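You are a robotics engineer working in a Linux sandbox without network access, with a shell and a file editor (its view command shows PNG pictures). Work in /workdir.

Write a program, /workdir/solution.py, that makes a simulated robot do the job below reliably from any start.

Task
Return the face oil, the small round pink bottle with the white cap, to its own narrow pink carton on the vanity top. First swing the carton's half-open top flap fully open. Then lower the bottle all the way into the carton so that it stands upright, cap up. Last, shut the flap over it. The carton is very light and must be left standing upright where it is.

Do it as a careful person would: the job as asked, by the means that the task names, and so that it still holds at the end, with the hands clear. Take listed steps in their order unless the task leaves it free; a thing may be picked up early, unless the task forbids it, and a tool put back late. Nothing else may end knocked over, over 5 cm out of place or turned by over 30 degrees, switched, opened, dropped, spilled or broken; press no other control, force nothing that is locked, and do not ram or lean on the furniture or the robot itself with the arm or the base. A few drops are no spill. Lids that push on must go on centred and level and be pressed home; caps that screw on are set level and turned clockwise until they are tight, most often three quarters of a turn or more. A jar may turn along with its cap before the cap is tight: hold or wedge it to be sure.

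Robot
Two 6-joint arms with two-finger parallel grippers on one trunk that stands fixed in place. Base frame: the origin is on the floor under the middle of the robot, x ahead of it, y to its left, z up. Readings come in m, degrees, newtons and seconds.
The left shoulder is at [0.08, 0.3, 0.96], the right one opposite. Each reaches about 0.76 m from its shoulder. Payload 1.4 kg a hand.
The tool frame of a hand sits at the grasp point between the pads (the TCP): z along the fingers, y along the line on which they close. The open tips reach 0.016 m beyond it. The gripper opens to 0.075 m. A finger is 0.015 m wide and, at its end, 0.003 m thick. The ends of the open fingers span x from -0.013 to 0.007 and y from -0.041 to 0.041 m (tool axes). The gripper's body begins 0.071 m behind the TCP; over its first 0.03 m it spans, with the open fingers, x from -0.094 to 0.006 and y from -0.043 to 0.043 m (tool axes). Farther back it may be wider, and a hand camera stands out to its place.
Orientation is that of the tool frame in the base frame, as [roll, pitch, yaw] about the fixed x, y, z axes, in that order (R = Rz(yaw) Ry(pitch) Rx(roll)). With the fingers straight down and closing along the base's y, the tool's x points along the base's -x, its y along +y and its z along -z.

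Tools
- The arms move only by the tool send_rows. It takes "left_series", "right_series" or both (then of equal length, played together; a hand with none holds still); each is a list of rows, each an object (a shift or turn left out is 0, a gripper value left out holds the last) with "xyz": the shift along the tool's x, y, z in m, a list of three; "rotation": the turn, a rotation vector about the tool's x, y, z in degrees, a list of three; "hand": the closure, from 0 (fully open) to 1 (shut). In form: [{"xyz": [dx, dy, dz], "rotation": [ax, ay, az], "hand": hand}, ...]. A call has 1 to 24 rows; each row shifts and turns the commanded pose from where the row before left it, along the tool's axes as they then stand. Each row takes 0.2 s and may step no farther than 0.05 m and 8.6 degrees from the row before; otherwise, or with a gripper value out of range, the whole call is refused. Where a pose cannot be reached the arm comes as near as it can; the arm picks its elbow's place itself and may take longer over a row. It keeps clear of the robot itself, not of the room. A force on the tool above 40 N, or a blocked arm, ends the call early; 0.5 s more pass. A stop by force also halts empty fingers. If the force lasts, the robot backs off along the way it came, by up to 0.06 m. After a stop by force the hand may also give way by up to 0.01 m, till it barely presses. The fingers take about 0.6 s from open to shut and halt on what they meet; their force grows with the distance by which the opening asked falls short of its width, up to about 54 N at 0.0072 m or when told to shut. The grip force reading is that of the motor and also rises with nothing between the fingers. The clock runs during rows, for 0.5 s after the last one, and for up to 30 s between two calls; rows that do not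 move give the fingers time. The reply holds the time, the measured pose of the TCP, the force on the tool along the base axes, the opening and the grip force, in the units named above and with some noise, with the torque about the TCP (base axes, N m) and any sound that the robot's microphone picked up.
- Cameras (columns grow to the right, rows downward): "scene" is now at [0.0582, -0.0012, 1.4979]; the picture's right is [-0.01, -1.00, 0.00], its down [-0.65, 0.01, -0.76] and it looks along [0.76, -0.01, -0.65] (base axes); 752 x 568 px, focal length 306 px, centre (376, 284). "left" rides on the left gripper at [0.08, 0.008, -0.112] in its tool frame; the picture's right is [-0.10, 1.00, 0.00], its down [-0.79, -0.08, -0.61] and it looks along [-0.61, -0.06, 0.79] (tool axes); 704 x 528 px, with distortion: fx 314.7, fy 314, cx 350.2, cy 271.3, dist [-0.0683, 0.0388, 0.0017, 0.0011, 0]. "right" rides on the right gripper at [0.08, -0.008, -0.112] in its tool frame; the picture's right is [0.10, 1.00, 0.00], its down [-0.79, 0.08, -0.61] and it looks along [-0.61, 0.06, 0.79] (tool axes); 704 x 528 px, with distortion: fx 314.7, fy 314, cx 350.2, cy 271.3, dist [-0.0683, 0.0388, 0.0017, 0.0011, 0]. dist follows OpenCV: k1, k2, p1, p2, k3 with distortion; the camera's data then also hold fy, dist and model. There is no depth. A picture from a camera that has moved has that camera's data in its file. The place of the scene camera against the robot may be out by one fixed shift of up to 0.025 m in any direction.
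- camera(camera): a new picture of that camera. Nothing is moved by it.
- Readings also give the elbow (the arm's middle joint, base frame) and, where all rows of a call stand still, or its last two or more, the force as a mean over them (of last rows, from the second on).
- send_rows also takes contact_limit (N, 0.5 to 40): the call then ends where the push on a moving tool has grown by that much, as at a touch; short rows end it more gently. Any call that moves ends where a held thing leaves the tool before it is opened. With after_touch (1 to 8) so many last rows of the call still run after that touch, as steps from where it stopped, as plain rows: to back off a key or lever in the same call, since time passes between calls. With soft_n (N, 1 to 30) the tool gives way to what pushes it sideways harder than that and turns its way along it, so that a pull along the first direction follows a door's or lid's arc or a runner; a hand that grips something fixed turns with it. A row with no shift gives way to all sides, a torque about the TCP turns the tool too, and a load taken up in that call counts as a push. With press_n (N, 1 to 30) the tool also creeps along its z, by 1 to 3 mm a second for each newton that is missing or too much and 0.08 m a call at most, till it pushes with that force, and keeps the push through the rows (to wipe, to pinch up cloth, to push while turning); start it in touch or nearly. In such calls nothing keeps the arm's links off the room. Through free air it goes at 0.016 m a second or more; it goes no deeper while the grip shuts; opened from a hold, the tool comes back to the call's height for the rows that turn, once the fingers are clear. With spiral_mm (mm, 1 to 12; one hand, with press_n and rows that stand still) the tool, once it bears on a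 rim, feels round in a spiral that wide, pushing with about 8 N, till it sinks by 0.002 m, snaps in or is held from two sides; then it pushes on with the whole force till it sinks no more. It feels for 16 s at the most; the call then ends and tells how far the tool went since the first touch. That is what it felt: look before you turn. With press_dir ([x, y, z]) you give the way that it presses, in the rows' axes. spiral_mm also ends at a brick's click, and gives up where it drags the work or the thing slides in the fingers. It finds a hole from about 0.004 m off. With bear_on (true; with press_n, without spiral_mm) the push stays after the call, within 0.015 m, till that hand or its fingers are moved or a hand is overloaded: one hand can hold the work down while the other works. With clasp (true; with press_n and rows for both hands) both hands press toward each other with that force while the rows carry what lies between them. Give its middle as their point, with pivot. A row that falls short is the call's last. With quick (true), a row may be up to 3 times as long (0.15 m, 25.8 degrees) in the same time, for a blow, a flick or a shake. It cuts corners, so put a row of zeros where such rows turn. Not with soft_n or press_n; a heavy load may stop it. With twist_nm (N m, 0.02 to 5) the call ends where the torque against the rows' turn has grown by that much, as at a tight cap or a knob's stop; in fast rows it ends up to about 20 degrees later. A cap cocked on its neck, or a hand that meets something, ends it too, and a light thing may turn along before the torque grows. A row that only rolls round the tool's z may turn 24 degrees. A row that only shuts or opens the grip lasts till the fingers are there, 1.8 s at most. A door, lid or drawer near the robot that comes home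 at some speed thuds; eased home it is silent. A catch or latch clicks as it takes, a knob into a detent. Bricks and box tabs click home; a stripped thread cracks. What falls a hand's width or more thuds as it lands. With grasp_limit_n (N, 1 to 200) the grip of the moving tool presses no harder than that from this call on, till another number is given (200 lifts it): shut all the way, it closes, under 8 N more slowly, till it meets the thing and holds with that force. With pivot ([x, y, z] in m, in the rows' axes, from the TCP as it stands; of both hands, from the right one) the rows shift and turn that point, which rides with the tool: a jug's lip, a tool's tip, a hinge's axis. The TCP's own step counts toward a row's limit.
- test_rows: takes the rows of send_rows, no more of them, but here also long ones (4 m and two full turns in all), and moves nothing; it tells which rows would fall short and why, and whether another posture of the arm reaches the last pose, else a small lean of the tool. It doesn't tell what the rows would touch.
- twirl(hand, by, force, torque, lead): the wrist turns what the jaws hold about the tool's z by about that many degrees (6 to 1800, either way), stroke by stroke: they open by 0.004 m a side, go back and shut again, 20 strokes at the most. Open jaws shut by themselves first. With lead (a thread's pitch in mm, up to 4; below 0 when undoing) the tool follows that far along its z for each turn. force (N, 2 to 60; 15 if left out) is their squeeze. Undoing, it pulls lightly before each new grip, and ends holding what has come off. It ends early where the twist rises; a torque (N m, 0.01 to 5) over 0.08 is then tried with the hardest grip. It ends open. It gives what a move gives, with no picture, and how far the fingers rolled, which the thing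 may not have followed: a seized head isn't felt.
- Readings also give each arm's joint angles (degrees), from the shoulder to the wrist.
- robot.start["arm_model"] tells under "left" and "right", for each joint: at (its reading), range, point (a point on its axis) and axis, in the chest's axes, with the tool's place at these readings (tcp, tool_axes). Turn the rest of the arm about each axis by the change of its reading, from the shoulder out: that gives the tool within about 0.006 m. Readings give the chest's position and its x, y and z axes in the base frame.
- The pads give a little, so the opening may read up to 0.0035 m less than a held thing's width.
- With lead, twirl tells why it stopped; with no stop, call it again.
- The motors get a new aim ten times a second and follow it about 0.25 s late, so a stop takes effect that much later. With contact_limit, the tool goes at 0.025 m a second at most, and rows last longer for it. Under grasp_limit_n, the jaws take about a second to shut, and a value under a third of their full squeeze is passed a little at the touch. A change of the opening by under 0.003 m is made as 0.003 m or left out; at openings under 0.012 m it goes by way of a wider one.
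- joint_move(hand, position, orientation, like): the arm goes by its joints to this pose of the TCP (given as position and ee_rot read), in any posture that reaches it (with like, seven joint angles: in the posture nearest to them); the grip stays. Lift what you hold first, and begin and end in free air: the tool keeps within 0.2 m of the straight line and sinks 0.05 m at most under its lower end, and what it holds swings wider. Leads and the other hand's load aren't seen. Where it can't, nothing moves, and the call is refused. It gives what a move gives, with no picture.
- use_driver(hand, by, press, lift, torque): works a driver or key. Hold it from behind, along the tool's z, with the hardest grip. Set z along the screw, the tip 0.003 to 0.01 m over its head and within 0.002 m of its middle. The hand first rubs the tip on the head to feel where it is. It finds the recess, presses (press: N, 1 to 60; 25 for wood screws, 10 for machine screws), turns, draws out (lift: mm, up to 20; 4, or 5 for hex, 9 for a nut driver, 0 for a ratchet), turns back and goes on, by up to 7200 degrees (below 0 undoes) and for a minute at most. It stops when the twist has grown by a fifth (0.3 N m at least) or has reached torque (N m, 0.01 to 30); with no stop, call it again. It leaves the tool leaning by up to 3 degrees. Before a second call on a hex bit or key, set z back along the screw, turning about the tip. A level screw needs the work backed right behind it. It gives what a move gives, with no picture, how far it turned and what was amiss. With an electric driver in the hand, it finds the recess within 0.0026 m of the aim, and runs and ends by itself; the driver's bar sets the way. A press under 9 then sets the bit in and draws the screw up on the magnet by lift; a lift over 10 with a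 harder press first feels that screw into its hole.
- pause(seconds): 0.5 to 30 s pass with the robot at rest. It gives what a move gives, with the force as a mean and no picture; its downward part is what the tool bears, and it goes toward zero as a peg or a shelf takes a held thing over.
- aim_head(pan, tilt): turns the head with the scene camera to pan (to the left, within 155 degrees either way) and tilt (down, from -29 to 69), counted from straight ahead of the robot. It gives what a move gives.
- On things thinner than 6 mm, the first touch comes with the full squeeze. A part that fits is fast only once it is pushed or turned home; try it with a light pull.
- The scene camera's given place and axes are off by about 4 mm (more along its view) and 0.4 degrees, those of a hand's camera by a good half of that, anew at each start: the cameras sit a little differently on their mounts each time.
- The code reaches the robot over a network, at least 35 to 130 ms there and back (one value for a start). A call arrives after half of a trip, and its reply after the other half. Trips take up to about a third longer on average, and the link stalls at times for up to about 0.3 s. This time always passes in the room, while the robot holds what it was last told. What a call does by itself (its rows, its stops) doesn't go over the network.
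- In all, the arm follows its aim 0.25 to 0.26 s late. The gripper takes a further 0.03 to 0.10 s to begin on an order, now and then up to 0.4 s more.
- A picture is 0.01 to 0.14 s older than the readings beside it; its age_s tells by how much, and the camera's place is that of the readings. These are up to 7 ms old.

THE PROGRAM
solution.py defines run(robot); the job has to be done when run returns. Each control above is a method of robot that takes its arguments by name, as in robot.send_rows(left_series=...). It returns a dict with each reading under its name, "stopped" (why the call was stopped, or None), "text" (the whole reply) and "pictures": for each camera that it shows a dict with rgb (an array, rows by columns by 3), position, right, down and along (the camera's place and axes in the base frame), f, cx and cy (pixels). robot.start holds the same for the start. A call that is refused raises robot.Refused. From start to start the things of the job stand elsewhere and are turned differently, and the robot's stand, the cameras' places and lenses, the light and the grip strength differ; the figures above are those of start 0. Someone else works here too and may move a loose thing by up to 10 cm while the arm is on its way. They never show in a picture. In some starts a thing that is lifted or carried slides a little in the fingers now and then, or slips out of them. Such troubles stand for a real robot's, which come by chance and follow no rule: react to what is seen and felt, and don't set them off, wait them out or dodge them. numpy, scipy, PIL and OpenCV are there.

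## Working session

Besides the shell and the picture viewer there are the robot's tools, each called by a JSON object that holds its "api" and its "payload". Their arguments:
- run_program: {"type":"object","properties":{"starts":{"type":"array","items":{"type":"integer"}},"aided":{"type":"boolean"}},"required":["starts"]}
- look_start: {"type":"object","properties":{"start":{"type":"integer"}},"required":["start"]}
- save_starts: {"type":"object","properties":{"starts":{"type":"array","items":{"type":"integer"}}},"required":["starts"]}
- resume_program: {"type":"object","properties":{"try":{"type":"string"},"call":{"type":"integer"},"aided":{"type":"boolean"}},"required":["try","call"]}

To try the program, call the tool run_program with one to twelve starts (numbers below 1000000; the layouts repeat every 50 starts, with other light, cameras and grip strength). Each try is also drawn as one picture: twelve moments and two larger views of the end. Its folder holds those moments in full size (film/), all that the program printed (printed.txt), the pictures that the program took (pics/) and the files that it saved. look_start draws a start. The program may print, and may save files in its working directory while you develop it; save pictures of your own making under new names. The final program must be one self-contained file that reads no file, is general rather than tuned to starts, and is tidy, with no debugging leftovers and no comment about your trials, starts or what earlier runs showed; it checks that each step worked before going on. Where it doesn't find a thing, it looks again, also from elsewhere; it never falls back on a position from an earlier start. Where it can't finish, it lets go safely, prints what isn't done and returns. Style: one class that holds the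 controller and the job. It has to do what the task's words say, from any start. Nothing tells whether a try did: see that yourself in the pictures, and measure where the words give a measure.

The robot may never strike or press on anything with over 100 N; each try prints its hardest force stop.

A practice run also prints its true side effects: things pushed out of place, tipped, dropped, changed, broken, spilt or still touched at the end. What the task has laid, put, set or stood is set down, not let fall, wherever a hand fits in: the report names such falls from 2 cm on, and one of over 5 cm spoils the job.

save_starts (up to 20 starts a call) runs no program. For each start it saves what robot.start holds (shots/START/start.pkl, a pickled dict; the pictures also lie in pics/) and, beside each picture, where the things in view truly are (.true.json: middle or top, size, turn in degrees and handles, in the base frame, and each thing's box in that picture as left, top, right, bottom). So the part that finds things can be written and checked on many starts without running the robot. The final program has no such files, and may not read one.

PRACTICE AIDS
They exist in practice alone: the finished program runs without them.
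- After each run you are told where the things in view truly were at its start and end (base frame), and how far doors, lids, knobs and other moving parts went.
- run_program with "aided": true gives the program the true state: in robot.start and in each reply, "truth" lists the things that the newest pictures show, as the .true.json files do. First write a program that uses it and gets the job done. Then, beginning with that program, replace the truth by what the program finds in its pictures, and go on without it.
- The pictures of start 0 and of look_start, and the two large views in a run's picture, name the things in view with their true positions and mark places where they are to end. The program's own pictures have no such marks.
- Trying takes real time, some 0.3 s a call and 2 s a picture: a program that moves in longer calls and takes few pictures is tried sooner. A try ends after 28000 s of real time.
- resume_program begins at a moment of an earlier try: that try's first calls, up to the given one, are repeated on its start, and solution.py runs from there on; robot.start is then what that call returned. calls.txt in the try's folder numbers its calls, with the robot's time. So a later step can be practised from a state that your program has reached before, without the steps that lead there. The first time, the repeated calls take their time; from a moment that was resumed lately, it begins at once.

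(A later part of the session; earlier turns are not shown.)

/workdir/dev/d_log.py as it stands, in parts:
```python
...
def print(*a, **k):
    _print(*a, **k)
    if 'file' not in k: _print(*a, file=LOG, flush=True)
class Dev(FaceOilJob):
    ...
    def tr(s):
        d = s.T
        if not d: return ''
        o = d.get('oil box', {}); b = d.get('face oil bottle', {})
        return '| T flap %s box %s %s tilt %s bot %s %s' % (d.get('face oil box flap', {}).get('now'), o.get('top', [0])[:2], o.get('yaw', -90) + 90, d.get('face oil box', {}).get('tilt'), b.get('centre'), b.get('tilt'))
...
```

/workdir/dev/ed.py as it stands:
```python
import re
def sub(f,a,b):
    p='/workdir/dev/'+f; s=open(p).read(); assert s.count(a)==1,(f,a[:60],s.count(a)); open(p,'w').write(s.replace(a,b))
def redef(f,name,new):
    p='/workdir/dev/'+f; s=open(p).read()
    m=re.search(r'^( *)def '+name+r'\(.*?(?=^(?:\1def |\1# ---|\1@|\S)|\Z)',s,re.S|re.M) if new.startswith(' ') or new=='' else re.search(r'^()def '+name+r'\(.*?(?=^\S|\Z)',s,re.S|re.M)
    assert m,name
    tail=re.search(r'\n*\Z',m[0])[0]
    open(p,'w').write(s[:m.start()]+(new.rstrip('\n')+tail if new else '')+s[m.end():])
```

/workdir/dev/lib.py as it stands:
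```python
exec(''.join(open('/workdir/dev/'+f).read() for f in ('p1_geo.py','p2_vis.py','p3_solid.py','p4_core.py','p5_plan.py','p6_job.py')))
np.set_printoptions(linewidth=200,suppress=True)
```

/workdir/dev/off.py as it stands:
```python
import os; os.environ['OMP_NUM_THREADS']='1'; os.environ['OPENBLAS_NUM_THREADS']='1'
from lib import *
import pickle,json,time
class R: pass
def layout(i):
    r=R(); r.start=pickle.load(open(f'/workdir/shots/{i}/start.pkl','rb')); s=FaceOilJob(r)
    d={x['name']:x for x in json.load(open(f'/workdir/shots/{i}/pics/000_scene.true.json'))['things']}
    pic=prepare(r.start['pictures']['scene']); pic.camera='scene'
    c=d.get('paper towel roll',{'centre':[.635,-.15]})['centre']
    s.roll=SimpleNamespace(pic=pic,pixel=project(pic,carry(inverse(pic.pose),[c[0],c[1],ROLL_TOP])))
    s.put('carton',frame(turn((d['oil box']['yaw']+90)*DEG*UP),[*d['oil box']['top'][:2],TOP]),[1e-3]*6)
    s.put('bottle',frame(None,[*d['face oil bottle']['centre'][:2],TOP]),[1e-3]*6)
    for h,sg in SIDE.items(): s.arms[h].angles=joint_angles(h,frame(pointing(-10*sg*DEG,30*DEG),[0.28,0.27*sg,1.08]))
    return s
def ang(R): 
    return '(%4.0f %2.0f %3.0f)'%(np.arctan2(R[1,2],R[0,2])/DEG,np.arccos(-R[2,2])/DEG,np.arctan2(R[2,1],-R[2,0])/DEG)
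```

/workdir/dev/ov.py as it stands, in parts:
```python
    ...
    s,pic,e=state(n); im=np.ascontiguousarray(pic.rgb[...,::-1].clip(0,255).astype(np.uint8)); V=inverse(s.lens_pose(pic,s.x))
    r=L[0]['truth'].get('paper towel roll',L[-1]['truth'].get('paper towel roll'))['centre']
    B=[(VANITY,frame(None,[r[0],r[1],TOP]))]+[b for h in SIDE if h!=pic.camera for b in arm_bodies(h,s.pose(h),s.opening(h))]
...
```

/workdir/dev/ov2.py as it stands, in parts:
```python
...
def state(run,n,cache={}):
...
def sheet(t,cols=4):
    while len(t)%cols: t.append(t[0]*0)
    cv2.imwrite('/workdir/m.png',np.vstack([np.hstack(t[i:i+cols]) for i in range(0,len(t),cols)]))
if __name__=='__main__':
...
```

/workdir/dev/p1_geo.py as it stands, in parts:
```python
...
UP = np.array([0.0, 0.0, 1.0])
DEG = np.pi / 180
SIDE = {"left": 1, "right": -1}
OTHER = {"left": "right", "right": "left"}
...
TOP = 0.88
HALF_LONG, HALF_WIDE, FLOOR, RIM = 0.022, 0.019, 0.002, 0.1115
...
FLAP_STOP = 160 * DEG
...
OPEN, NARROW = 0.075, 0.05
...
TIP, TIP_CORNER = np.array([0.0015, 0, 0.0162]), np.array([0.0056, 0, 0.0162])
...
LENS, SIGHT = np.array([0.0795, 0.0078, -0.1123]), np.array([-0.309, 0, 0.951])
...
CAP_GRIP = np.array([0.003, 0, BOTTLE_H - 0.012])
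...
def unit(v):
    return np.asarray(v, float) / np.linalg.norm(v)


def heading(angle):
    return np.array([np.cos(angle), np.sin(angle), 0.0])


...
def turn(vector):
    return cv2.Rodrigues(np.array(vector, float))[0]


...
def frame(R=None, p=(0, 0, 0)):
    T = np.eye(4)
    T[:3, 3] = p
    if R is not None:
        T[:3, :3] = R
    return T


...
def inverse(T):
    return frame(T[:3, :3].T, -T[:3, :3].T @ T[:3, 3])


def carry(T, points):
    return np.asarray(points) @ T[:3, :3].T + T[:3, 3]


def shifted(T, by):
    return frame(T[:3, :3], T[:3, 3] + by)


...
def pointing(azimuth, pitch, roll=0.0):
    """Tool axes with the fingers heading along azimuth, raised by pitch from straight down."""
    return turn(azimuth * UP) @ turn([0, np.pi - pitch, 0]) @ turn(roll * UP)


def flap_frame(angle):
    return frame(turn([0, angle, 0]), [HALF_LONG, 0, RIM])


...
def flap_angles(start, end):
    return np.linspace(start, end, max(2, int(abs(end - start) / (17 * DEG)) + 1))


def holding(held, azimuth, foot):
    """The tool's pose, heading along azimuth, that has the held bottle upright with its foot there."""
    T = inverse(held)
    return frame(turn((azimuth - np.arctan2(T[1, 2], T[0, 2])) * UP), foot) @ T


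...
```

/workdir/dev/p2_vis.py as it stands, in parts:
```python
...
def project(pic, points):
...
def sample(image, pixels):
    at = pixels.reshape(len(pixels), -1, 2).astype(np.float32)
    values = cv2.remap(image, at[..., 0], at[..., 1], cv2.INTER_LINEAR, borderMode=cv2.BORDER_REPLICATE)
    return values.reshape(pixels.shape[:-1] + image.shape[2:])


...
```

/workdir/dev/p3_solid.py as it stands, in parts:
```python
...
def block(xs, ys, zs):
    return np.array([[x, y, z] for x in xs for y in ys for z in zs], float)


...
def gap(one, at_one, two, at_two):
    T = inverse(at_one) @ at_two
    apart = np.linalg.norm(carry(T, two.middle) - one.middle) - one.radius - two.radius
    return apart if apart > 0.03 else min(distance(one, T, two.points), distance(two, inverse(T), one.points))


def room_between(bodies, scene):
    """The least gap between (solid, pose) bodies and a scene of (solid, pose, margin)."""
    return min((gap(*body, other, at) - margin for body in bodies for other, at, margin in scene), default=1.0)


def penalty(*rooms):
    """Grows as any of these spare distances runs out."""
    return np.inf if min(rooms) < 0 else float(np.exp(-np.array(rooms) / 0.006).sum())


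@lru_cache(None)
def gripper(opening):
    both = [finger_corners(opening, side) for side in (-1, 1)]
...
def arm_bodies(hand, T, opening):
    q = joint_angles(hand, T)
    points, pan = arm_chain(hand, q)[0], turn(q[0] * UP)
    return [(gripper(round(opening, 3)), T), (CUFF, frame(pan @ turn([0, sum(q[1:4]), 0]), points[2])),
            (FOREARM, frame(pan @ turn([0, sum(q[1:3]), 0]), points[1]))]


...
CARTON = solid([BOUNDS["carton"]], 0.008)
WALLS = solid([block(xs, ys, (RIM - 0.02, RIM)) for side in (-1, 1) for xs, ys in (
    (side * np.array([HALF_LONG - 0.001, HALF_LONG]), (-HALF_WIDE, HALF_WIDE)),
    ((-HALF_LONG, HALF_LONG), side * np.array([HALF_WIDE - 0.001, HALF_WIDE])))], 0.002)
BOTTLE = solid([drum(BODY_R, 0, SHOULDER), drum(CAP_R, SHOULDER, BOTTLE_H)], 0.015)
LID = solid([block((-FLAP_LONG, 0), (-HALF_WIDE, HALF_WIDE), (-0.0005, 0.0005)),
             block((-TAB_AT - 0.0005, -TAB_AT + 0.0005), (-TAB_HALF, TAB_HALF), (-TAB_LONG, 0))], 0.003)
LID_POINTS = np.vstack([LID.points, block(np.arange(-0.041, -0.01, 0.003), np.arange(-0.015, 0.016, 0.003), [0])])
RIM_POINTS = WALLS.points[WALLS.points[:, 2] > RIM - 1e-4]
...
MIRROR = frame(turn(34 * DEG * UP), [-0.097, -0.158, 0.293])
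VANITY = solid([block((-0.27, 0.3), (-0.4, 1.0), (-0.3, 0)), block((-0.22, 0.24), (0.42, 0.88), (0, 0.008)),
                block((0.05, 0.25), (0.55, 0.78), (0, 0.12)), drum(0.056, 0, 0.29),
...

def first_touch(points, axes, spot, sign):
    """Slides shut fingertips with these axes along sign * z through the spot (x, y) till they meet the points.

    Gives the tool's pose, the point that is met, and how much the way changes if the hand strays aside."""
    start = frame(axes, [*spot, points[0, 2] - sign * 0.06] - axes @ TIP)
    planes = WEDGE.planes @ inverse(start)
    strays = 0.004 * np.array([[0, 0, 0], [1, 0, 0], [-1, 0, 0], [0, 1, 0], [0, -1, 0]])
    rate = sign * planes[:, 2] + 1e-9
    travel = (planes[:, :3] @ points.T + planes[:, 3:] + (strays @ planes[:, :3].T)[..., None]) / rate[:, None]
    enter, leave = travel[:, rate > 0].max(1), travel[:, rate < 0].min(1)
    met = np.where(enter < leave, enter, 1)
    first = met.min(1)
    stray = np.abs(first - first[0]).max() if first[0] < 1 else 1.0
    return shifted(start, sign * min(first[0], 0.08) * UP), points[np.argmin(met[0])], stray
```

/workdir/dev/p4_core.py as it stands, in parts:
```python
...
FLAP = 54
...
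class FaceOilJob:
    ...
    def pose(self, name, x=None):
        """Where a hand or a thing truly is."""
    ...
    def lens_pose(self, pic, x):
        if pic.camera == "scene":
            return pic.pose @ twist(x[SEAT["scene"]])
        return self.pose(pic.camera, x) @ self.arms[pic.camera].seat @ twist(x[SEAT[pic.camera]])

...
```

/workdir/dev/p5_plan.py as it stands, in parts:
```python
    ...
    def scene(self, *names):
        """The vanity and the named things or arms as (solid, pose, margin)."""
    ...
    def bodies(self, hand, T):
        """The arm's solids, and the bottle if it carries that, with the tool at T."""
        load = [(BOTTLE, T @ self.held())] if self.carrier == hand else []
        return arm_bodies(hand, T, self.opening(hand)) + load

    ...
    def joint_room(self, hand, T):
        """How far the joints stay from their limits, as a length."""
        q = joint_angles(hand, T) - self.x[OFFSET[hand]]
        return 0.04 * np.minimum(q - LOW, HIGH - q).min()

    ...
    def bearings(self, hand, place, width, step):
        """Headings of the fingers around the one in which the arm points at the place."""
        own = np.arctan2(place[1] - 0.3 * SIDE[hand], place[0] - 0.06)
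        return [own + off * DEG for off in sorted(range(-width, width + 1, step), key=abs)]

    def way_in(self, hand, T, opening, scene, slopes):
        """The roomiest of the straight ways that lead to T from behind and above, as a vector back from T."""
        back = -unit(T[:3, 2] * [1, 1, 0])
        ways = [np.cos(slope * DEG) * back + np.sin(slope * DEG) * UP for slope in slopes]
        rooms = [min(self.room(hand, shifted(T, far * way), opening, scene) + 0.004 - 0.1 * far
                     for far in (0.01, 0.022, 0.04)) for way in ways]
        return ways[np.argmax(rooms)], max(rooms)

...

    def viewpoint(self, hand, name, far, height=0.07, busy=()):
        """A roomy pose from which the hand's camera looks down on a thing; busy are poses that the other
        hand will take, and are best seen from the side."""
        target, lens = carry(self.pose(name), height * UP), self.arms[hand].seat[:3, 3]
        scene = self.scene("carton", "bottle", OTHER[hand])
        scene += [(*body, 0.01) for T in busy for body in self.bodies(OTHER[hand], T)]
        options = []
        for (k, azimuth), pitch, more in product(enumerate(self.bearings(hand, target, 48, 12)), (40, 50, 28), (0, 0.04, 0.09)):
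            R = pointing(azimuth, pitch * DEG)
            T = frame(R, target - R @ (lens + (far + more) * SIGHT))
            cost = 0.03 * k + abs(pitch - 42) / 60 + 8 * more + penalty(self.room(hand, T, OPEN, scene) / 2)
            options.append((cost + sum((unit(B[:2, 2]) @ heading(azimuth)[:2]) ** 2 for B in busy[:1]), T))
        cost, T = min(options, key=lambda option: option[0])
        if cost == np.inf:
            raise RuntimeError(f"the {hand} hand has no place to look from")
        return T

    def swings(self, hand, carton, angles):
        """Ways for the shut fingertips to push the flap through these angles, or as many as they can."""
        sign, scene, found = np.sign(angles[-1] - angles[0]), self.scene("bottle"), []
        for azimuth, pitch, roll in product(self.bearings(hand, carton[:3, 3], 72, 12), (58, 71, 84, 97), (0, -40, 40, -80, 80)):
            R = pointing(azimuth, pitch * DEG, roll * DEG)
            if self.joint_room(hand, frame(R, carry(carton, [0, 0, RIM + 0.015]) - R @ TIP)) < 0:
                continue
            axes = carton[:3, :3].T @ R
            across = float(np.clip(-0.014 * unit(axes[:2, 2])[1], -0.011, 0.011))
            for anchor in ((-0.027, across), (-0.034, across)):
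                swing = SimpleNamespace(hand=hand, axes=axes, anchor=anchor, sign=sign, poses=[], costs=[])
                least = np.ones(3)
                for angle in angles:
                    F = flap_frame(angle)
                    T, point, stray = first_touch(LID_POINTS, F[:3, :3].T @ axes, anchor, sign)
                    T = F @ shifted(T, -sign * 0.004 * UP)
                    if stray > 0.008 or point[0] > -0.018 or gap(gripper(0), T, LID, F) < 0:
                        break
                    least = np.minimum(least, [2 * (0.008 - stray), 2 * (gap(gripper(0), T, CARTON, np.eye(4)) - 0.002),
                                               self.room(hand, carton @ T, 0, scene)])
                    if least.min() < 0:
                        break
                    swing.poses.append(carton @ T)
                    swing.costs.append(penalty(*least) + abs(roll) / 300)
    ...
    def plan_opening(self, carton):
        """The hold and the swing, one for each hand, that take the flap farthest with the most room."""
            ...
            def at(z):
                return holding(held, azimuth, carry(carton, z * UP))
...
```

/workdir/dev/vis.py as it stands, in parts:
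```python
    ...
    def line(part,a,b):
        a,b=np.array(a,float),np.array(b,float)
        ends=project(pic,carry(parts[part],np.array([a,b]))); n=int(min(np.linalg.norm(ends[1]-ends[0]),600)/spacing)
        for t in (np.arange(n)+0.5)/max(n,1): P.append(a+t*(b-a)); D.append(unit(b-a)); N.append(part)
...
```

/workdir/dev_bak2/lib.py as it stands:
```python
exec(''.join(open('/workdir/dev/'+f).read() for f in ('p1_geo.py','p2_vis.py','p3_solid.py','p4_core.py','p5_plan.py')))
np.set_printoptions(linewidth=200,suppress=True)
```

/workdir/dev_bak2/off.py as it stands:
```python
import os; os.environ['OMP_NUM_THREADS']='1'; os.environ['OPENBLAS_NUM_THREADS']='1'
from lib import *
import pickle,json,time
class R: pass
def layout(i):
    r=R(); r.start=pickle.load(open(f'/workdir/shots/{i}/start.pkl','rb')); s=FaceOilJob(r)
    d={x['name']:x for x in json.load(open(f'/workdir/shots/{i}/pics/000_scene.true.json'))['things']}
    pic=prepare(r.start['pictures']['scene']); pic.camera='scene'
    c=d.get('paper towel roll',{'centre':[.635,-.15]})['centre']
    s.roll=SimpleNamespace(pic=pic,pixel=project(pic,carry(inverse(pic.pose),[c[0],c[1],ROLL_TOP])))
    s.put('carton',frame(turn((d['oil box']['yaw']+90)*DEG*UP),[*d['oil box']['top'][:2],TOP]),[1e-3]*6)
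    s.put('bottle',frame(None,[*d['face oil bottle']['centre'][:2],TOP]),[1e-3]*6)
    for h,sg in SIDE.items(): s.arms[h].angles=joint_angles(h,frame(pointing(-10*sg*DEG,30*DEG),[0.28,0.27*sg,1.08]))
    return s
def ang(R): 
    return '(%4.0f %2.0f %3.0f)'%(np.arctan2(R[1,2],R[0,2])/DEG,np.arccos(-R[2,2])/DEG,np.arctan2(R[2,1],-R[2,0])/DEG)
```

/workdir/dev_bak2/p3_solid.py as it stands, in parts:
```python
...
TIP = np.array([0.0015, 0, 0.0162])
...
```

```bash
cd /workdir/dev; python3 v.py 019_start8 0 36 'squeeze,route' | cut -c1-130; python3 - <<'E'
import pickle,numpy as np
np.set_printoptions(precision=2,suppress=True,linewidth=200)
L=pickle.load(open('/workdir/runs/019_start8/log.pkl','rb'))
for e in L[:14]+L[18:60:6]:
    x=e['x']*57.3; sd=np.sqrt(np.diag(e['spread']))*57.3
    print(e['n'],e['camera'][0],'L',x[0:6],'R',x[18:24],'sdR',sd[18:24],'seatR',e['x'][30:33]*1e3,x[33:36])
E
```

```text
c0 >> get_ready
c1 go L [0.3061 .3013 .97 ] miss [0.5 .1 1.9] F [-0.5, .1, -1.9]
c4 go R [ .3068 -0.3018 .97 ] miss [ .5 -0.1 2. ] F [0.0, -0.3, -2.1]
c8 search#1 c | flap 44.0 box [ .6132 -0.0199] -123.0 | T flap 45.0 box [0.604, -0.01] 236.0 tilt None bot [0.623, .075, .922] 0
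c8 search#1 b | flap 44.2 box [ .6141 -0.02 ] -123.0 bot [0.6323 .0653 .9225] .0 | T flap 45.0 box [0.604, -0.01] 236.0 tilt None 
c9 #2 L carton False b.12/0 c.38/38 f.05/0 su 3.7* | flap 44.2 box [ .6141 -0.02 ] -123.0 bot [0.6323 .0653 .9225] .0 | T flap 45.
c11 #3 L c b.90/63 c.87/131 f.73/25 su 1.7 fl 44/45 box+5+2 +1° @604,-10,236 t0 bot+4+2+0 z0 t0/0
c12 #4 R c b.00/0 c.54/25 su 2.1* fl 44/45 box+4+4 +1° @604,-10,236 t0 bot+3+4+0 z0 t0/0
c15 #5 R c b.23/0 c.87/116 f.97/31 su 5.3* fl 44/45 box+0-21 -5° @604,-10,236 t0 bot+4-2+0 z0 t0/0
c17 #6 L c b.83/87 c.80/98 f.87/33 su 3.0* fl 44/45 box+3-4 -2° @604,-10,236 t0 bot+4-4+0 z0 t0/0
c19 #7 R c b.23/0 c.78/92 f.81/33 su 4.0 fl 44/45 box-3-10 -3° @604,-10,236 t0 bot-0-11+0 z0 t0/0
c19 >> open_flap
c19 PLAN open 102 c2.1 grip R(180 68 0) push(60 84 40)
c20 >> hold_carton
c24 #8 R carton False b.17/0 c.69/135 f.37/0 su 7.0* fl 44/45 box-3-10 -3° @604,-10,236 t0 bot-0-11+0 z0 t0/0
c25 #9 scene c b.91/35 c.89/41 f.81/20 su .7 fl 44/45 box-3-10 -3° @604,-10,236 t0 bot-1-10+0 z0 t0/0
c26 go R [ .5783 -0.05 .9559] miss [ .2 -0.8 .3] F [-5.8, -2.3, .6]
c27 #10 R carton False b.20/0 c.69/148 f.36/0 su 7.7* fl 44/45 box-3-10 -3° @604,-10,236 t0 bot-1-10+0 z0 t0/0
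c28 #11 scene c b.91/35 c.94/31 f.81/18 su .4 fl 44/45 box-3-10 -2° @604,-10,236 t0 bot-1-10+0 z0 t0/0
c29 go R [ .5854 -0.0405 .9528] miss [-0.4 -0.5 .6] F [-4.5, -2.2, -0.9]
c30 #12 R carton False b.41/0 c.76/206 f.14/0 su 8.2* fl 44/45 box-3-10 -2° @604,-10,236 t0 bot-1-10+0 z0 t0/0
c31 #13 scene c b.92/35 c.94/29 f.84/13 su .3 fl 44/45 box-3-9 -2° @604,-10,236 t0 bot-1-10+0 z0 t0/0
c32 go R [ .5891 -0.0357 .9512] miss [-0.2 .1 .5] F [-8.3, -3.2, -0.4]
c33 #14 R carton False c.64/202 f.13/0 su 6.5* fl 44/45 box-3-9 -2° @604,-10,236 t0 bot-1-10+0 z0 t0/0
c35 >> push_flap
1 s L [0. 0. 0. 0. 0. 0.] R [0. 0. 0. 0. 0. 0.] sdR [0.7 1.3 1.3 2.2 2.  2.6] seatR [0. 0. 0.] [0. 0. 0.]
2 l L [0. 0. 0. 0. 0. 0.] R [0. 0. 0. 0. 0. 0.] sdR [0.7 1.3 1.3 2.2 2.  2.6] seatR [0. 0. 0.] [0. 0. 0.]
3 l L [0. 0. 0. 0. 0. 0.] R [0. 0. 0. 0. 0. 0.] sdR [0.7 1.3 1.3 2.2 2.  2.6] seatR [0. 0. 0.] [0. 0. 0.]
4 r L [-0.31  0.37 -0.36 -0.72 -0.6   1.36] R [0. 0. 0. 0. 0. 0.] sdR [0.7 1.3 1.3 2.2 2.  2.6] seatR [-0.98  0.87 -1.66] [-0.06  0.07  0.23]
5 r L [-0.2   0.15 -0.23 -0.49 -0.72  1.25] R [-0.47  0.53  0.45  0.44  3.12  2.45] sdR [0.66 1.19 1.11 1.55 1.01 1.8 ] seatR [-0.94  0.95 -2.04] [-0.08  0.05  0.23]
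6 l L [-0.43  0.44 -0.36 -0.85 -0.3   1.59] R [ 0.4  -1.03  0.47  2.13  3.5   5.8 ] sdR [0.59 0.74 0.98 0.9  0.61 0.58] seatR [-0.82  0.95 -1.99] [-0.07  0.01  0.24]
7 r L [-0.61  0.37 -0.37 -0.75 -0.28  1.7 ] R [ 0.86 -0.93  0.49  1.9   3.89  6.17] sdR [0.54 0.72 0.98 0.89 0.56 0.53] seatR [-0.8   0.96 -1.98] [-0.07 -0.    0.25]
8 r L [-1.31  0.06 -0.01 -0.75 -0.1   1.82] R [ 1.07 -1.63  0.83  2.01  4.3   6.48] sdR [0.4  0.64 0.93 0.77 0.41 0.37] seatR [-0.66  0.94 -1.94] [-0.07 -0.05  0.26]
9 s L [-1.31  0.06 -0.01 -0.75 -0.1   1.82] R [ 1.07 -1.63  0.83  2.01  4.3   6.48] sdR [0.4  0.64 0.93 0.77 0.41 0.37] seatR [-0.66  0.94 -1.94] [-0.07 -0.05  0.26]
10 r L [-1.35  0.04  0.02 -0.74 -0.33  1.62] R [ 1.09 -1.53  0.76  1.97  4.24  6.44] sdR [0.4  0.63 0.92 0.77 0.41 0.37] seatR [-0.66  0.94 -1.94] [-0.07 -0.05  0.26]
11 s L [-1.35  0.04  0.02 -0.74 -0.33  1.62] R [ 1.09 -1.53  0.76  1.97  4.24  6.44] sdR [0.4  0.63 0.92 0.77 0.41 0.37] seatR [-0.66  0.94 -1.94] [-0.07 -0.05  0.26]
12 r L [-1.36  0.03  0.04 -0.75 -0.42  1.54] R [ 1.1  -1.49  0.73  1.95  4.22  6.42] sdR [0.4  0.63 0.92 0.77 0.4  0.37] seatR [-0.66  0.94 -1.93] [-0.07 -0.05  0.26]
13 s L [-1.36  0.03  0.04 -0.75 -0.42  1.54] R [ 1.1  -1.49  0.73  1.95  4.22  6.42] sdR [0.4  0.63 0.92 0.77 0.4  0.37] seatR [-0.66  0.94 -1.93] [-0.07 -0.05  0.26]
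14 r L [-1.36  0.02  0.05 -0.77 -0.48  1.48] R [ 1.11 -1.45  0.7   1.93  4.21  6.41] sdR [0.4  0.63 0.92 0.77 0.4  0.37] seatR [-0.66  0.94 -1.93] [-0.07 -0.05  0.26]
19 r L [-1.19 -0.6   0.99 -1.27 -0.29  1.55] R [ 1.22 -1.54  0.84  1.8   4.23  6.38] sdR [0.34 0.61 0.92 0.77 0.4  0.37] seatR [-0.66  0.94 -1.93] [-0.07 -0.05  0.26]
25 l L [-0.76 -0.5   0.8  -1.08 -0.27  1.47] R [ 1.11 -1.39  1.7   0.22  3.37  5.93] sdR [0.25 0.44 0.64 0.42 0.31 0.3 ] seatR [-0.7   1.07 -1.9 ] [ 0.01 -0.03  0.26]
31 r L [-0.66 -0.44  0.71 -1.05 -0.22  1.46] R [ 0.88 -1.27  1.72  0.13  3.03  5.51] sdR [0.23 0.41 0.61 0.39 0.29 0.28] seatR [-0.68  1.05 -1.89] [-0.   -0.04  0.26]
37 l L [-0.55 -0.58  0.9  -1.09 -0.18  1.5 ] R [ 0.87 -1.25  1.83  0.02  2.82  5.39] sdR [0.21 0.38 0.58 0.37 0.29 0.28] seatR [-0.68  1.   -1.88] [-0.02 -0.04  0.26]
43 r L [-0.52 -0.53  0.84 -1.15 -0.11  1.4 ] R [ 0.84 -1.26  1.83  0.03  2.84  5.4 ] sdR [0.21 0.38 0.57 0.37 0.29 0.28] seatR [-0.69  1.01 -1.88] [-0.02 -0.04  0.26]
49 r L [-0.51 -0.73  1.14 -1.19 -0.04  1.43] R [ 0.87 -1.33  1.88  0.04  2.71  5.35] sdR [0.19 0.37 0.56 0.36 0.28 0.28] seatR [-0.67  0.99 -1.87] [-0.03 -0.04  0.26]
55 r L [-0.56 -0.65  1.05 -1.13  0.05  1.47] R [ 0.71 -1.37  1.95  0.02  2.5   5.23] sdR [0.18 0.37 0.56 0.36 0.27 0.27] seatR [-0.71  0.97 -1.87] [-0.04 -0.03  0.26]
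```

```bash
cd /workdir/dev; cat > t13.py <<'E'
from off import *
import sys
from multiprocessing import Pool
def one(a):
    i,nob=a
    s=layout(i); C=s.pose('carton'); B=s.pose('bottle')[:2,3]
    if nob: del s.base['bottle']
    o='%2d nob%d C%s h%4.0f B%s roll%s\n'%(i,nob,C[:2,3].round(3),np.arctan2(C[1,0],C[0,0])/DEG,B.round(2),s.scene()[0][1][:2,3].round(2))
    A=flap_angles(s.x[FLAP],FLAP_STOP)
    for h in SIDE:
        for nm,f in (('grip',s.holds),('press',s.presses),('swing',s.swings)):
            r=f(h,C,A); r.sort(key=lambda k:k.costs[-1]-10*len(k.costs))
            o+='   %s %s n%d '%(h[0],nm,len(r))+' '.join('%d%s'%(len(k.costs),ang(C[:3,:3]@(k.axes if nm=='swing' else k.at[:3,:3]))) for k in r[:3])+'\n'
    p=s.plan_opening(C)
    return o+'   => %s'%(p and round(p.reach/DEG))
with Pool(2) as P:
    for o in P.imap(one,[(int(i),1) for i in sys.argv[1:]]): print(o)
E
python3 t13.py 19 27 28 40 46
```

```text
19 nob1 C[0.535 0.055] h 140 B[0.46 0.14] roll[ 0.64 -0.2 ]
   l grip n3 4( -40 68   0) 4( -40 74   0) 3( -40 62   0)
   l press n2 7(  21 86  40) 7(  33 74  40)
   l swing n18 7(  21 84  40) 7(  33 71  80) 7(  21 84  80)
   r grip n3 7(  50 68   0) 7(  50 62   0) 5(  50 74   0)
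   r press n16 7(  37 86  40) 7(  49 86  40) 7(  37 86   0)
   r swing n94 7(  37 84  40) 7(  49 84  40) 7(  85 84 -80)
   => 102
27 nob1 C[ 0.616 -0.111] h 134 B[ 0.5  -0.05] roll[ 0.64 -0.25]
   l grip n3 4( -46 68   0) 4( -46 74   0) 3( -46 62   0)
   l press n0 
   l swing n1 4(  -0 97  40)
   r grip n0 
   r press n3 7(   7 86  40) 7(  31 86   0) 7(  19 86  40)
   r swing n10 7(  19 97  40) 7(  19 84  80) 5(   7 84  40)
   => 102
28 nob1 C[ 0.597 -0.006] h 156 B[0.45 0.05] roll[ 0.59 -0.2 ]
   l grip n3 4( -24 68   0) 4( -24 74   0) 3( -24 62   0)
   l press n1 7( -78 86 -40)
   l swing n6 7( -90 97 -40) 5( -78 84 -40) 4( -78 97 -40)
   r grip n3 4( -24 68   0) 4( -24 74   0) 3( -24 62   0)
   r press n0 
   r swing n0 
   => 102
40 nob1 C[ 0.592 -0.114] h 119 B[ 0.62 -0.04] roll[ 0.64 -0.25]
   l grip n3 4( -61 68   0) 4( -61 74   0) 3( -61 62   0)
   l press n1 7(  -2 86  40)
   l swing n15 7(  -2 84  40) 7(  -2 84  80) 7(  10 97  40)
   r grip n3 7(  29 68   0) 7(  29 62   0) 5(  29 74   0)
   r press n13 7(  19 86  40) 7(  31 86 -40) 7(  19 86   0)
   r swing n50 7(  19 84  40) 7(   7 84  40) 7(  19 84  80)
   => 102
46 nob1 C[ 0.642 -0.097] h  94 B[0.43 0.02] roll[ 0.63 -0.3 ]
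   l grip n0 
   l press n9 7( -10 86   0) 7( -10 86  40) 7(   2 86 -40)
   l swing n39 7( -10 84  40) 7(   2 97  40) 7( -10 84  80)
   r grip n3 7(   4 68   0) 7(   4 62   0) 5(   4 74   0)
   r press n22 7(  -5 86  40) 7(   7 86 -40) 7(   7 86  40)
   r swing n98 7(  -5 84  40) 7(   7 84  80) 7(  31 84 -40)
   => 160
```

```bash
cd /workdir/dev; python3 - <<'E'
from ov2 import *
P=[];Q=[]
for i in range(50):
    d={x['name']:x for x in json.load(open(f'/workdir/shots/{i}/pics/000_scene.true.json'))['things']}
    if 'paper towel roll' in d:
        r=np.array(d['paper towel roll']['centre'][:2]); P.append(np.array(d['face oil bottle']['centre'][:2])-r); Q.append(np.array(d['oil box']['top'][:2])-r)
P=np.array(P);Q=np.array(Q); print(P.min(0),P.max(0),Q.min(0),Q.max(0))
s,pic,e=state('019_start1',1); s2,_,_=state('019_start1',7); V=inverse(s.lens_pose(pic,s2.x)); r=np.array([.635,-.2])
g=np.stack(np.meshgrid(np.arange(.3,-.4,-.001),np.arange(.9,-.3,-.001),indexing='ij'),-1)
im=sample(pic.rgb,project(pic,carry(V,np.dstack([g+r,np.full(g.shape[:2],TOP)])))).clip(0,255).astype(np.uint8)[...,::-1].copy()
px=lambda p:(int((.9-p[1])*1e3),int((.3-p[0])*1e3))
for x in np.arange(-.3,.3,.1): cv2.line(im,px((x,.9)),px((x,-.3)),(0,255,255),1); cv2.putText(im,'%.1f'%x,px((x,.89)),0,.5,(0,0,255),1)
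for y in np.arange(-.2,.9,.1): cv2.line(im,px((.3,y)),px((-.4,y)),(0,255,255),1); cv2.putText(im,'%.1f'%y,px((.28,y)),0,.5,(0,0,255),1)
for p in P: cv2.circle(im,px(p),4,(255,0,0),-1)
for p in Q: cv2.circle(im,px(p),4,(0,0,255),-1)
cv2.imwrite('/workdir/m.png',im)
E
```

```text
[-0.209  0.203] [0.014 0.379] [-0.16   0.105] [0.012 0.365]
```

View /workdir/m.png

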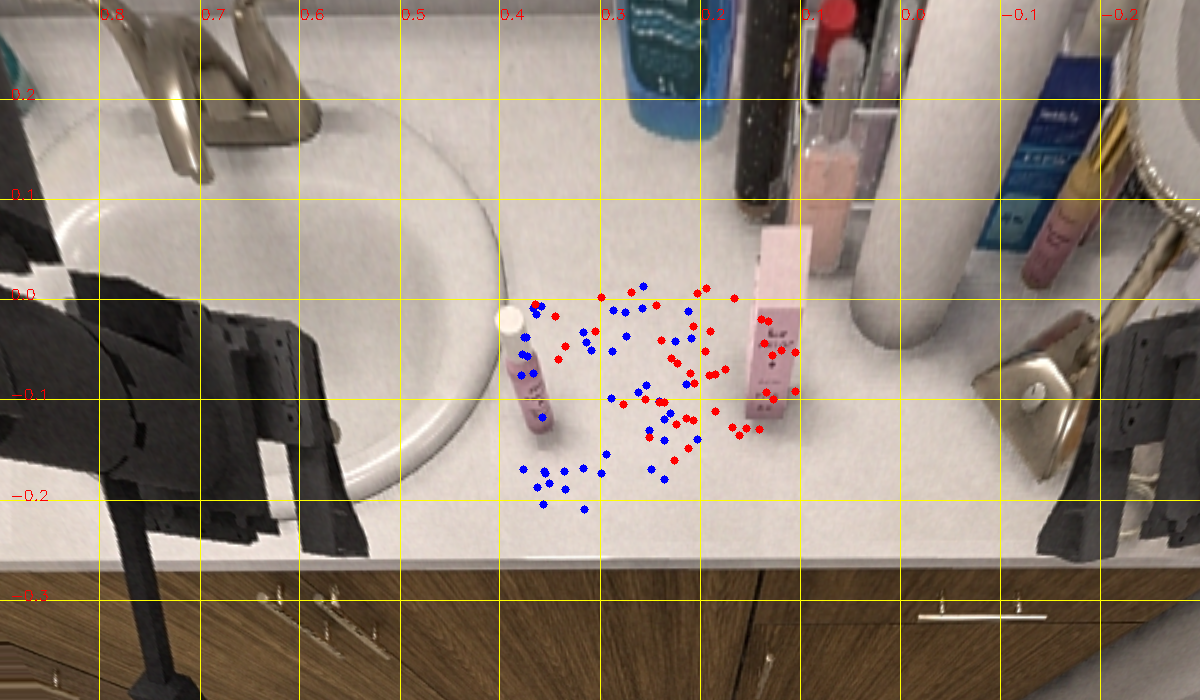

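```bash
cd /workdir/dev; cp -r . ../dev_bak3 2>/dev/null; python3 - <<'E'
from ed import *
sub('p3_solid.py','block((-0.27, 0.3), (-0.4, 1.0), (-0.3, 0)), block((-0.22, 0.24), (0.42, 0.88), (0, 0.008))','block((-0.26, 0.3), (-0.4, 1.0), (-0.3, 0)), block((-0.22, 0.24), (0.395, 0.88), (0, 0.008))')
sub('p3_solid.py','''

def first_touch(''','''# Where the top is free for standing the bottle aside.
SPOTS = block((-0.195, -0.13, -0.065, 0, 0.06), (0.04, 0.12, 0.2, 0.28, 0.35), [0])


def first_touch(''')
s=open('p5_plan.py').read()
a=s.index("    def viewpoint(")
s=s[:a]+'''    def viewpoint(self, hand, name, far, height=0.07, busy=()):
        """A roomy pose from which the hand's camera looks down on a thing, past the other thing; busy are poses
        that the other hand will take, and are best seen from the side."""
        target, lens = carry(self.pose(name), height * UP), self.arms[hand].seat[:3, 3]
        scene = self.scene("carton", "bottle", OTHER[hand])
        scene += [(*body, 0.01) for T in busy for body in self.bodies(OTHER[hand], T)]
        others = [self.pose(other)[:3, 3] for other in self.base if other != name and not self.carrier]
        options = []
        for (k, azimuth), pitch, more in product(enumerate(self.bearings(hand, target, 60, 12)), (40, 50, 28, 62),
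                                                 (0, 0.04, 0.09)):
            R = pointing(azimuth, pitch * DEG)
            T = frame(R, target - R @ (lens + (far + more) * SIGHT))
            cost = 0.03 * k + abs(pitch - 42) / 60 + 8 * more + penalty(self.room(hand, T, OPEN, scene) / 2)
            for spot in others:
                ahead, aside = ((spot - carry(T, lens)) @ turn(azimuth * UP))[:2]
                cost += np.exp(-(aside / (0.02 + 0.1 * abs(ahead))) ** 2) * (1.5 if ahead < far else 0.6)
            options.append((cost + sum((unit(B[:2, 2]) @ heading(azimuth)[:2]) ** 2 for B in busy[:1]), T))
        cost, T = min(options, key=lambda option: option[0])
        if cost == np.inf:
            raise RuntimeError(f"the {hand} hand has no place to look from")
        return T

    def swings(self, hand, angles, scene):
        """Ways for the shut fingertips to push the flap through these angles."""
        carton, sign = self.pose("carton"), np.sign(angles[-1] - angles[0])
        for azimuth, pitch, roll in product(self.bearings(hand, carton[:3, 3], 72, 9), (58, 71, 84, 97),
                                            (0, -40, 40, -80, 80)):
            R = pointing(azimuth, pitch * DEG, roll * DEG)
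            if self.joint_room(hand, frame(R, carry(carton, [0, 0, RIM + 0.015]) - R @ TIP)) < -0.002:
                continue
            axes = carton[:3, :3].T @ R
            across = float(np.clip(-0.014 * unit(axes[:2, 2])[1], -0.011, 0.011))
            for anchor in ((-0.027, across), (-0.034, across)):
                poses, least = [], np.ones(3)
                for F in map(flap_frame, angles):
                    T, point, stray = first_touch(LID_POINTS, F[:3, :3].T @ axes, anchor, sign)
                    T = F @ shifted(T, -sign * 0.004 * UP)
                    if stray > 0.008 or point[0] > -0.018 or gap(gripper(0), T, LID, F) < 0:
                        break
                    beside = gap(gripper(0), T, CARTON, np.eye(4)) - 0.002
                    least = np.minimum(least, [2 * (0.008 - stray), 2 * beside, self.room(hand, carton @ T, 0, scene)])
                    if least.min() < 0:
                        break
                    poses.append(carton @ T)
                else:
                    yield SimpleNamespace(hand=hand, axes=axes, anchor=anchor, sign=sign, poses=poses,
                                          reach=angles[-1], cost=penalty(*least) + abs(roll) / 300)

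    def holds(self, hand, angles, scene):
        """Ways to hold the carton by its walls while the flap swings through these angles."""
        carton = self.pose("carton")
        things = scene + [(CARTON, carton, 0.003), (LID, carton @ flap_frame(angles[0]), 0.003)]
        for face, pitch, inside in product(range(4), (56, 62, 68, 74, 80), (0.016, 0.026)):
            half, width = (HALF_LONG, 2 * HALF_WIDE) if face % 2 == 0 else (HALF_WIDE, 2 * HALF_LONG)
            axes = pointing(face * np.pi / 2, pitch * DEG)
            T = frame(axes, (inside - half) * heading(face * np.pi / 2) - axes @ TIP)
            T[2, 3] += max(0.014 - carry(T, gripper(OPEN).points)[:, 2].min(), 0.03)
            room = self.room(hand, carton @ T, OPEN, things)
            if room > 0:
                way, on_way = self.way_in(hand, carton @ T, OPEN, things, (15, 40, 70))
                free = min(gap(gripper(width), T, LID, flap_frame(angle)) for angle in angles) - 0.002
                yield SimpleNamespace(hand=hand, at=T, width=width, way=way,
                                      cost=penalty(room, on_way, 2 * free) + 0.2 * (inside < 0.02))

    def presses(self, hand, angles, scene):
        """Ways to hold the carton down with shut fingertips on its rim, far from the hinge."""
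        carton = self.pose("carton")
        things = scene + [(CARTON, carton, 0), (LID, carton @ flap_frame(angles[0]), 0)]
        for azimuth, pitch, roll in product(self.bearings(hand, carton[:3, 3], 72, 9), (62, 74, 86), (0, -40, 40)):
            axes = carton[:3, :3].T @ pointing(azimuth, pitch * DEG, roll * DEG)
            across = float(np.clip(-0.025 * unit(axes[:2, 2])[1], -0.011, 0.011))
            for along in (-0.014, -0.006):
                T, point, stray = first_touch(RIM_POINTS, axes, (along, across), -1)
                room = self.room(hand, carton @ T, 0, scene) if stray < 0.006 and point[0] < 0 else 0
                if room > 0:
                    raised = shifted(T, 0.005 * UP)
                    way, on_way = self.way_in(hand, carton @ raised, 0, things, (10, 30, 55))
                    free = min(gap(gripper(0), raised, LID, flap_frame(angle)) for angle in angles) - 0.002
                    yield SimpleNamespace(hand=hand, at=T, width=0, way=way, cost=abs(roll) / 200 + penalty(
                        room, 2 * on_way, 2 * free, 2 * (0.006 - stray)))

    def plan_stage(self, start, end, scene, held):
        """The swing that takes the flap from start to end with the most room, with a hold by the other hand
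        if the carton is to be held."""
        carton, angles, pairs = self.pose("carton"), flap_angles(start, end), []
        for hand in SIDE:
            holds = [None]
            if held:
                holds = [*self.holds(OTHER[hand], angles, scene), *self.presses(OTHER[hand], angles, scene)]
                holds = [hold for hold in holds if hold.cost < np.inf]
            pairs += product(holds, self.swings(hand, angles, scene) if holds else [])
        best = SimpleNamespace(cost=np.inf)
        for hope, hold, swing in sorted(((swing.cost + (hold.cost if hold else 0), hold, swing) for hold, swing in pairs),
                                        key=lambda entry: entry[0])[:3000]:
            if hope >= best.cost:
                break
            other = [(*body, 0.004) for body in arm_bodies(hold.hand, carton @ hold.at, hold.width)] if hold else []
            cost = hope
            for T in swing.poses:
                if cost < best.cost:
                    cost = max(cost, hope + 2 * penalty(room_between([(gripper(0), T)], other)))
            if cost < best.cost:
                things = scene + other + [(CARTON, carton, 0), (LID, carton @ flap_frame(start), 0)]
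                way, on_way = self.way_in(swing.hand, swing.poses[0], 0, things, (0, 20, 45, 70))
                plan = SimpleNamespace(cost=cost + penalty(2 * on_way), hold=hold, swing=swing, way=way)
                best = min(best, plan, key=cost_of)
        return best

    def plan_flap(self, end, scene):
        """The stages, one or more, that take the flap from where it stands to this end."""
        start, best = self.x[FLAP], SimpleNamespace(cost=np.inf, stages=[])
        stage = lru_cache(None)(lambda a, b: self.plan_stage(a, b, scene, end > start))
        for rests in ([], [102], [84], [120], [66], [138], [76, 116]):
            rests = [rest * DEG for rest in rests if (rest * DEG - start) * np.sign(end - start) > 12 * DEG]
            angles = sorted([start, end] + rests, reverse=bool(end < start))
            plan = SimpleNamespace(cost=0, stages=[])
            for a, b in zip(angles, angles[1:]):
                if plan.cost < best.cost:
                    plan.stages.append(stage(a, b))
                    plan.cost += plan.stages[-1].cost + 0.6
            best = min(best, plan, key=cost_of)
            if best.cost < 3.2 + 0.9 * len(best.stages) + 0.5 * bool(rests):
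                break
        return best

    def lowering(self, hand, held, only=None):
        """The heading in which the hand takes the bottle, held like this, deepest into the open carton."""
        carton, scene, best = self.pose("carton"), self.scene(), SimpleNamespace(cost=np.inf)
        rim = [(WALLS, carton, 0.0018), (LID, carton @ flap_frame(FLAP_STOP), 0.004)]
        for azimuth in self.bearings(hand, carton[:3, 3], 72, 6) if only is None else [only]:
            def at(z):
                return holding(held, azimuth, carry(carton, z * UP))
            room = min(self.room(hand, at(z), 0.03, scene) for z in (RIM + 0.018, 0.01))
            if room > 0:
                lowest = next((z for z in np.arange(FLOOR, 0.04, 0.001)
                               if room_between([(gripper(0.027), at(z))], rim) > 0), np.inf)
                cost = 1.5 * penalty(room) + lowest / 0.006 + 3 * (lowest > 0.022)
                best = min(best, SimpleNamespace(cost=cost, azimuth=azimuth, lowest=lowest), key=cost_of)
        return best

    def standing(self, hand, held, foot):
        """The roomiest pose in which the hand holds the bottle like this while it stands on that spot."""
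        scene, best = self.scene("carton"), SimpleNamespace(cost=np.inf)
        for azimuth in self.bearings(hand, foot, 72, 12):
            T = holding(held, azimuth, foot)
            room = min(self.room(hand, shifted(T, rise * UP), NARROW, scene) for rise in (0, 0.04))
            if penalty(room) < best.cost:
                way, on_way = self.way_in(hand, T, NARROW, scene, (30, 50, 70))
                best = min(best, SimpleNamespace(cost=penalty(room, on_way), hand=hand, pose=T, way=way, azimuth=azimuth),
                           key=cost_of)
        return best

    def plan_pick(self, foot, onward):
        """The grip on the cap of a bottle standing on that spot, given what each of the GRIPS costs further on."""
        best = SimpleNamespace(cost=np.inf)
        for cost, (hand, held) in zip(onward, GRIPS):
            if cost < best.cost:
                plan = self.standing(hand, held, foot)
                plan.cost += cost
                best = min(best, plan, key=cost_of)
        return best

    def free_spots(self, stages=()):
        """Spots for the bottle with their costs, by their room from the things and the arms in these stages."""
        scene, carton = self.scene("carton"), self.pose("carton")
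        for stage in stages:
            poses = [(stage.hold.hand, carton @ stage.hold.at, stage.hold.way, OPEN)]
            poses += [(stage.swing.hand, T, stage.way, 0) for T in stage.swing.poses]
            scene += [(*body, 0.005) for hand, T, way, opening in poses for far in (0, 0.05)
                      for body in arm_bodies(hand, shifted(T, far * way), opening)]
        spots = [(penalty(*[room_between([(BOTTLE, frame(None, spot + lift * UP))], some) / 3 - 0.004
                            for lift, some in ((0.06, scene[:1]), (0, scene[1:]))]), spot)
                 for spot in carry(scene[0][1], SPOTS)]
        return sorted((entry for entry in spots if entry[0] < np.inf), key=lambda entry: entry[0])

    def plan_parking(self, stages):
        """The grip and the spot for standing the bottle out of these stages' way, handy for being packed."""
        packing, best = [self.lowering(*grip).cost for grip in GRIPS], SimpleNamespace(cost=np.inf)
        picking = [self.standing(*grip, self.pose("bottle")[:3, 3]).cost for grip in GRIPS]
        for crowding, spot in self.free_spots(stages)[:14]:
            cost = 2 * crowding + self.plan_pick(spot, packing).cost
            if cost < best.cost:
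                onward = [self.standing(*grip, spot).cost + abs(np.arccos(-grip[1][2, 2]) - 0.9) if first < np.inf
                          else np.inf for first, grip in zip(picking, GRIPS)]
                cost += min(np.add(picking, onward))
                best = min(best, SimpleNamespace(cost=cost, spot=spot, onward=onward), key=cost_of)
        return best
'''
open('p5_plan.py','w').write(s)
sub('p3_solid.py','''@lru_cache(None)
def gripper''','''def cost_of(plan):
    return plan.cost


@lru_cache(None)
def gripper''')
sub('p3_solid.py','''# Where the top is free''','''# Grips on the cap, from steep to nearly level: the hand, and the bottle's pose in its tool frame.
GRIPS = [(hand, inverse(frame(axes, CAP_GRIP - axes @ TIP_CORNER)))
         for hand in SIDE for axes in (pointing(0, pitch * DEG) for pitch in (58, 52, 64, 44, 70, 36, 76))]
# Where the top is free''')
E
cat > t7.py <<'E'
from off import *
import sys
from multiprocessing import Pool
def desc(p):
    return 'c%.1f '%p.cost+'|'.join('%3.0f c%.1f %s push %s%s'%(k.swing.reach/DEG,k.cost,(('grip ' if k.hold.width else 'press')+ang(k.hold.at)) if k.hold else '',k.swing.hand[0],ang(k.swing.axes)) for k in p.stages if k.cost<np.inf)
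def one(i):
    s=layout(i); t=time.time(); C=s.pose('carton')
    o='%2d %s h%4.0f '%(i,C[:2,3].round(2),np.arctan2(C[1,0],C[0,0])/DEG)
    p=s.plan_flap(FLAP_STOP,s.scene('bottle')); o+=desc(p)
    if p.cost>5.5:
        p=s.plan_flap(FLAP_STOP,s.scene()); o+='\n    NOB '+desc(p)
        if p.cost<np.inf:
            k=s.plan_parking(p.stages); o+=' PARK c%.1f %s'%(k.cost,k.cost<np.inf and k.spot.round(2))
    s.x[FLAP]=FLAP_STOP; p=s.plan_flap(0,s.scene())
    if p.cost>2: o+='\n    SHUT '+desc(p)
    return o+' %.0fs'%(time.time()-t)
if __name__=='__main__':
  with Pool(2) as P:
    for o in P.imap(one,[int(i) for i in sys.argv[1:]] or range(50)): print(o,flush=True)
E
python3 t7.py 8 19 20 26 27 28 36 40 44 46 47 25 34 43
```

```text
 8 [ 0.6  -0.01] h-124 c4.4 102 c2.5 grip ( 180 74   0) push l(  58 84  40)|160 c0.7 press(  76 86   0) push r( 161 58   0) 16s
19 [0.54 0.06] h 140 cinf 
    NOB c3.7 102 c2.0 grip ( 180 68   0) push r( -76 71  40)|160 c0.6 press( -67 86   0) push l( 166 58   0) PARK c4.0 [0.64 0.15 0.88] 39s
20 [ 0.64 -0.03] h  83 c4.3 160 c3.7 press( -22 86   0) push l(-104 84  40) 14s
26 [0.53 0.08] h-112 c3.7 102 c1.8 grip ( 180 68   0) push l(  60 71 -40)|160 c0.7 press(  69 86   0) push r( 178 58   0) 17s
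27 [ 0.62 -0.11] h 134 cinf 
    NOB c6.8 102 c4.1 grip ( 180 74   0) push r(-115 84  80)|160 c1.4 press(-106 86   0) push l(-179 71   0) PARK c4.3 [0.57 0.1  0.88] 30s
28 [ 0.6  -0.01] h 156 cinf 
    NOB c5.5  84 c3.3 grip ( 180 68   0) push l( 120 97 -80)|160 c1.0 press( 129 86   0) push r(-109 97   0) PARK c4.4 [ 0.39 -0.    0.88] 23s
36 [ 0.58 -0.08] h -32 c2.8 160 c2.2 press( -31 86  40) push r(  73 84 -80)
    SHUT cinf  8s
40 [ 0.59 -0.11] h 119 cinf 
    NOB c4.6 102 c2.3 grip ( 180 68   0) push r(-100 84  80)|160 c1.1 press( -82 86   0) push l(-166 71   0) PARK c4.5 [0.57 0.1  0.88] 29s
44 [ 0.57 -0.08] h 180 c3.5 160 c2.9 press(-129 86  40) push l( 108 84 -40) 7s
46 [ 0.64 -0.1 ] h  94 cinf 
    NOB c5.5 160 c4.9 press( -39 86   0) push l(-110 97  40) PARK c3.6 [0.63 0.05 0.88] 69s
47 [0.58 0.09] h 147 c7.1  66 c3.8 press(-101 86  40) push l( 137 84 -80)|160 c2.1 press(-110 86  40) push l( 155 58 -80)
    NOB c4.7 102 c2.8 grip ( 180 68   0) push r(-101 84  40)|160 c0.6 press( -92 86   0) push l( 155 58   0) PARK c3.9 [0.65 0.2  0.88] 35s
25 [ 0.53 -0.1 ] h 172 c5.0 102 c2.8 grip ( 180 74   0) push l( 103 71 -80)|160 c1.0 press( 121 62 -40) push r(-131 71 -40) 9s
34 [ 0.5  -0.04] h-105 c3.8 160 c3.2 press(  13 74 -40) push r(  99 84 -40) 9s
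43 [ 0.61 -0.02] h -57 c2.8 160 c2.2 press(  -9 86   0) push r(  84 84 -80)
    SHUT c2.5   0 c1.9  push l(  72 97 -80) 6s
```

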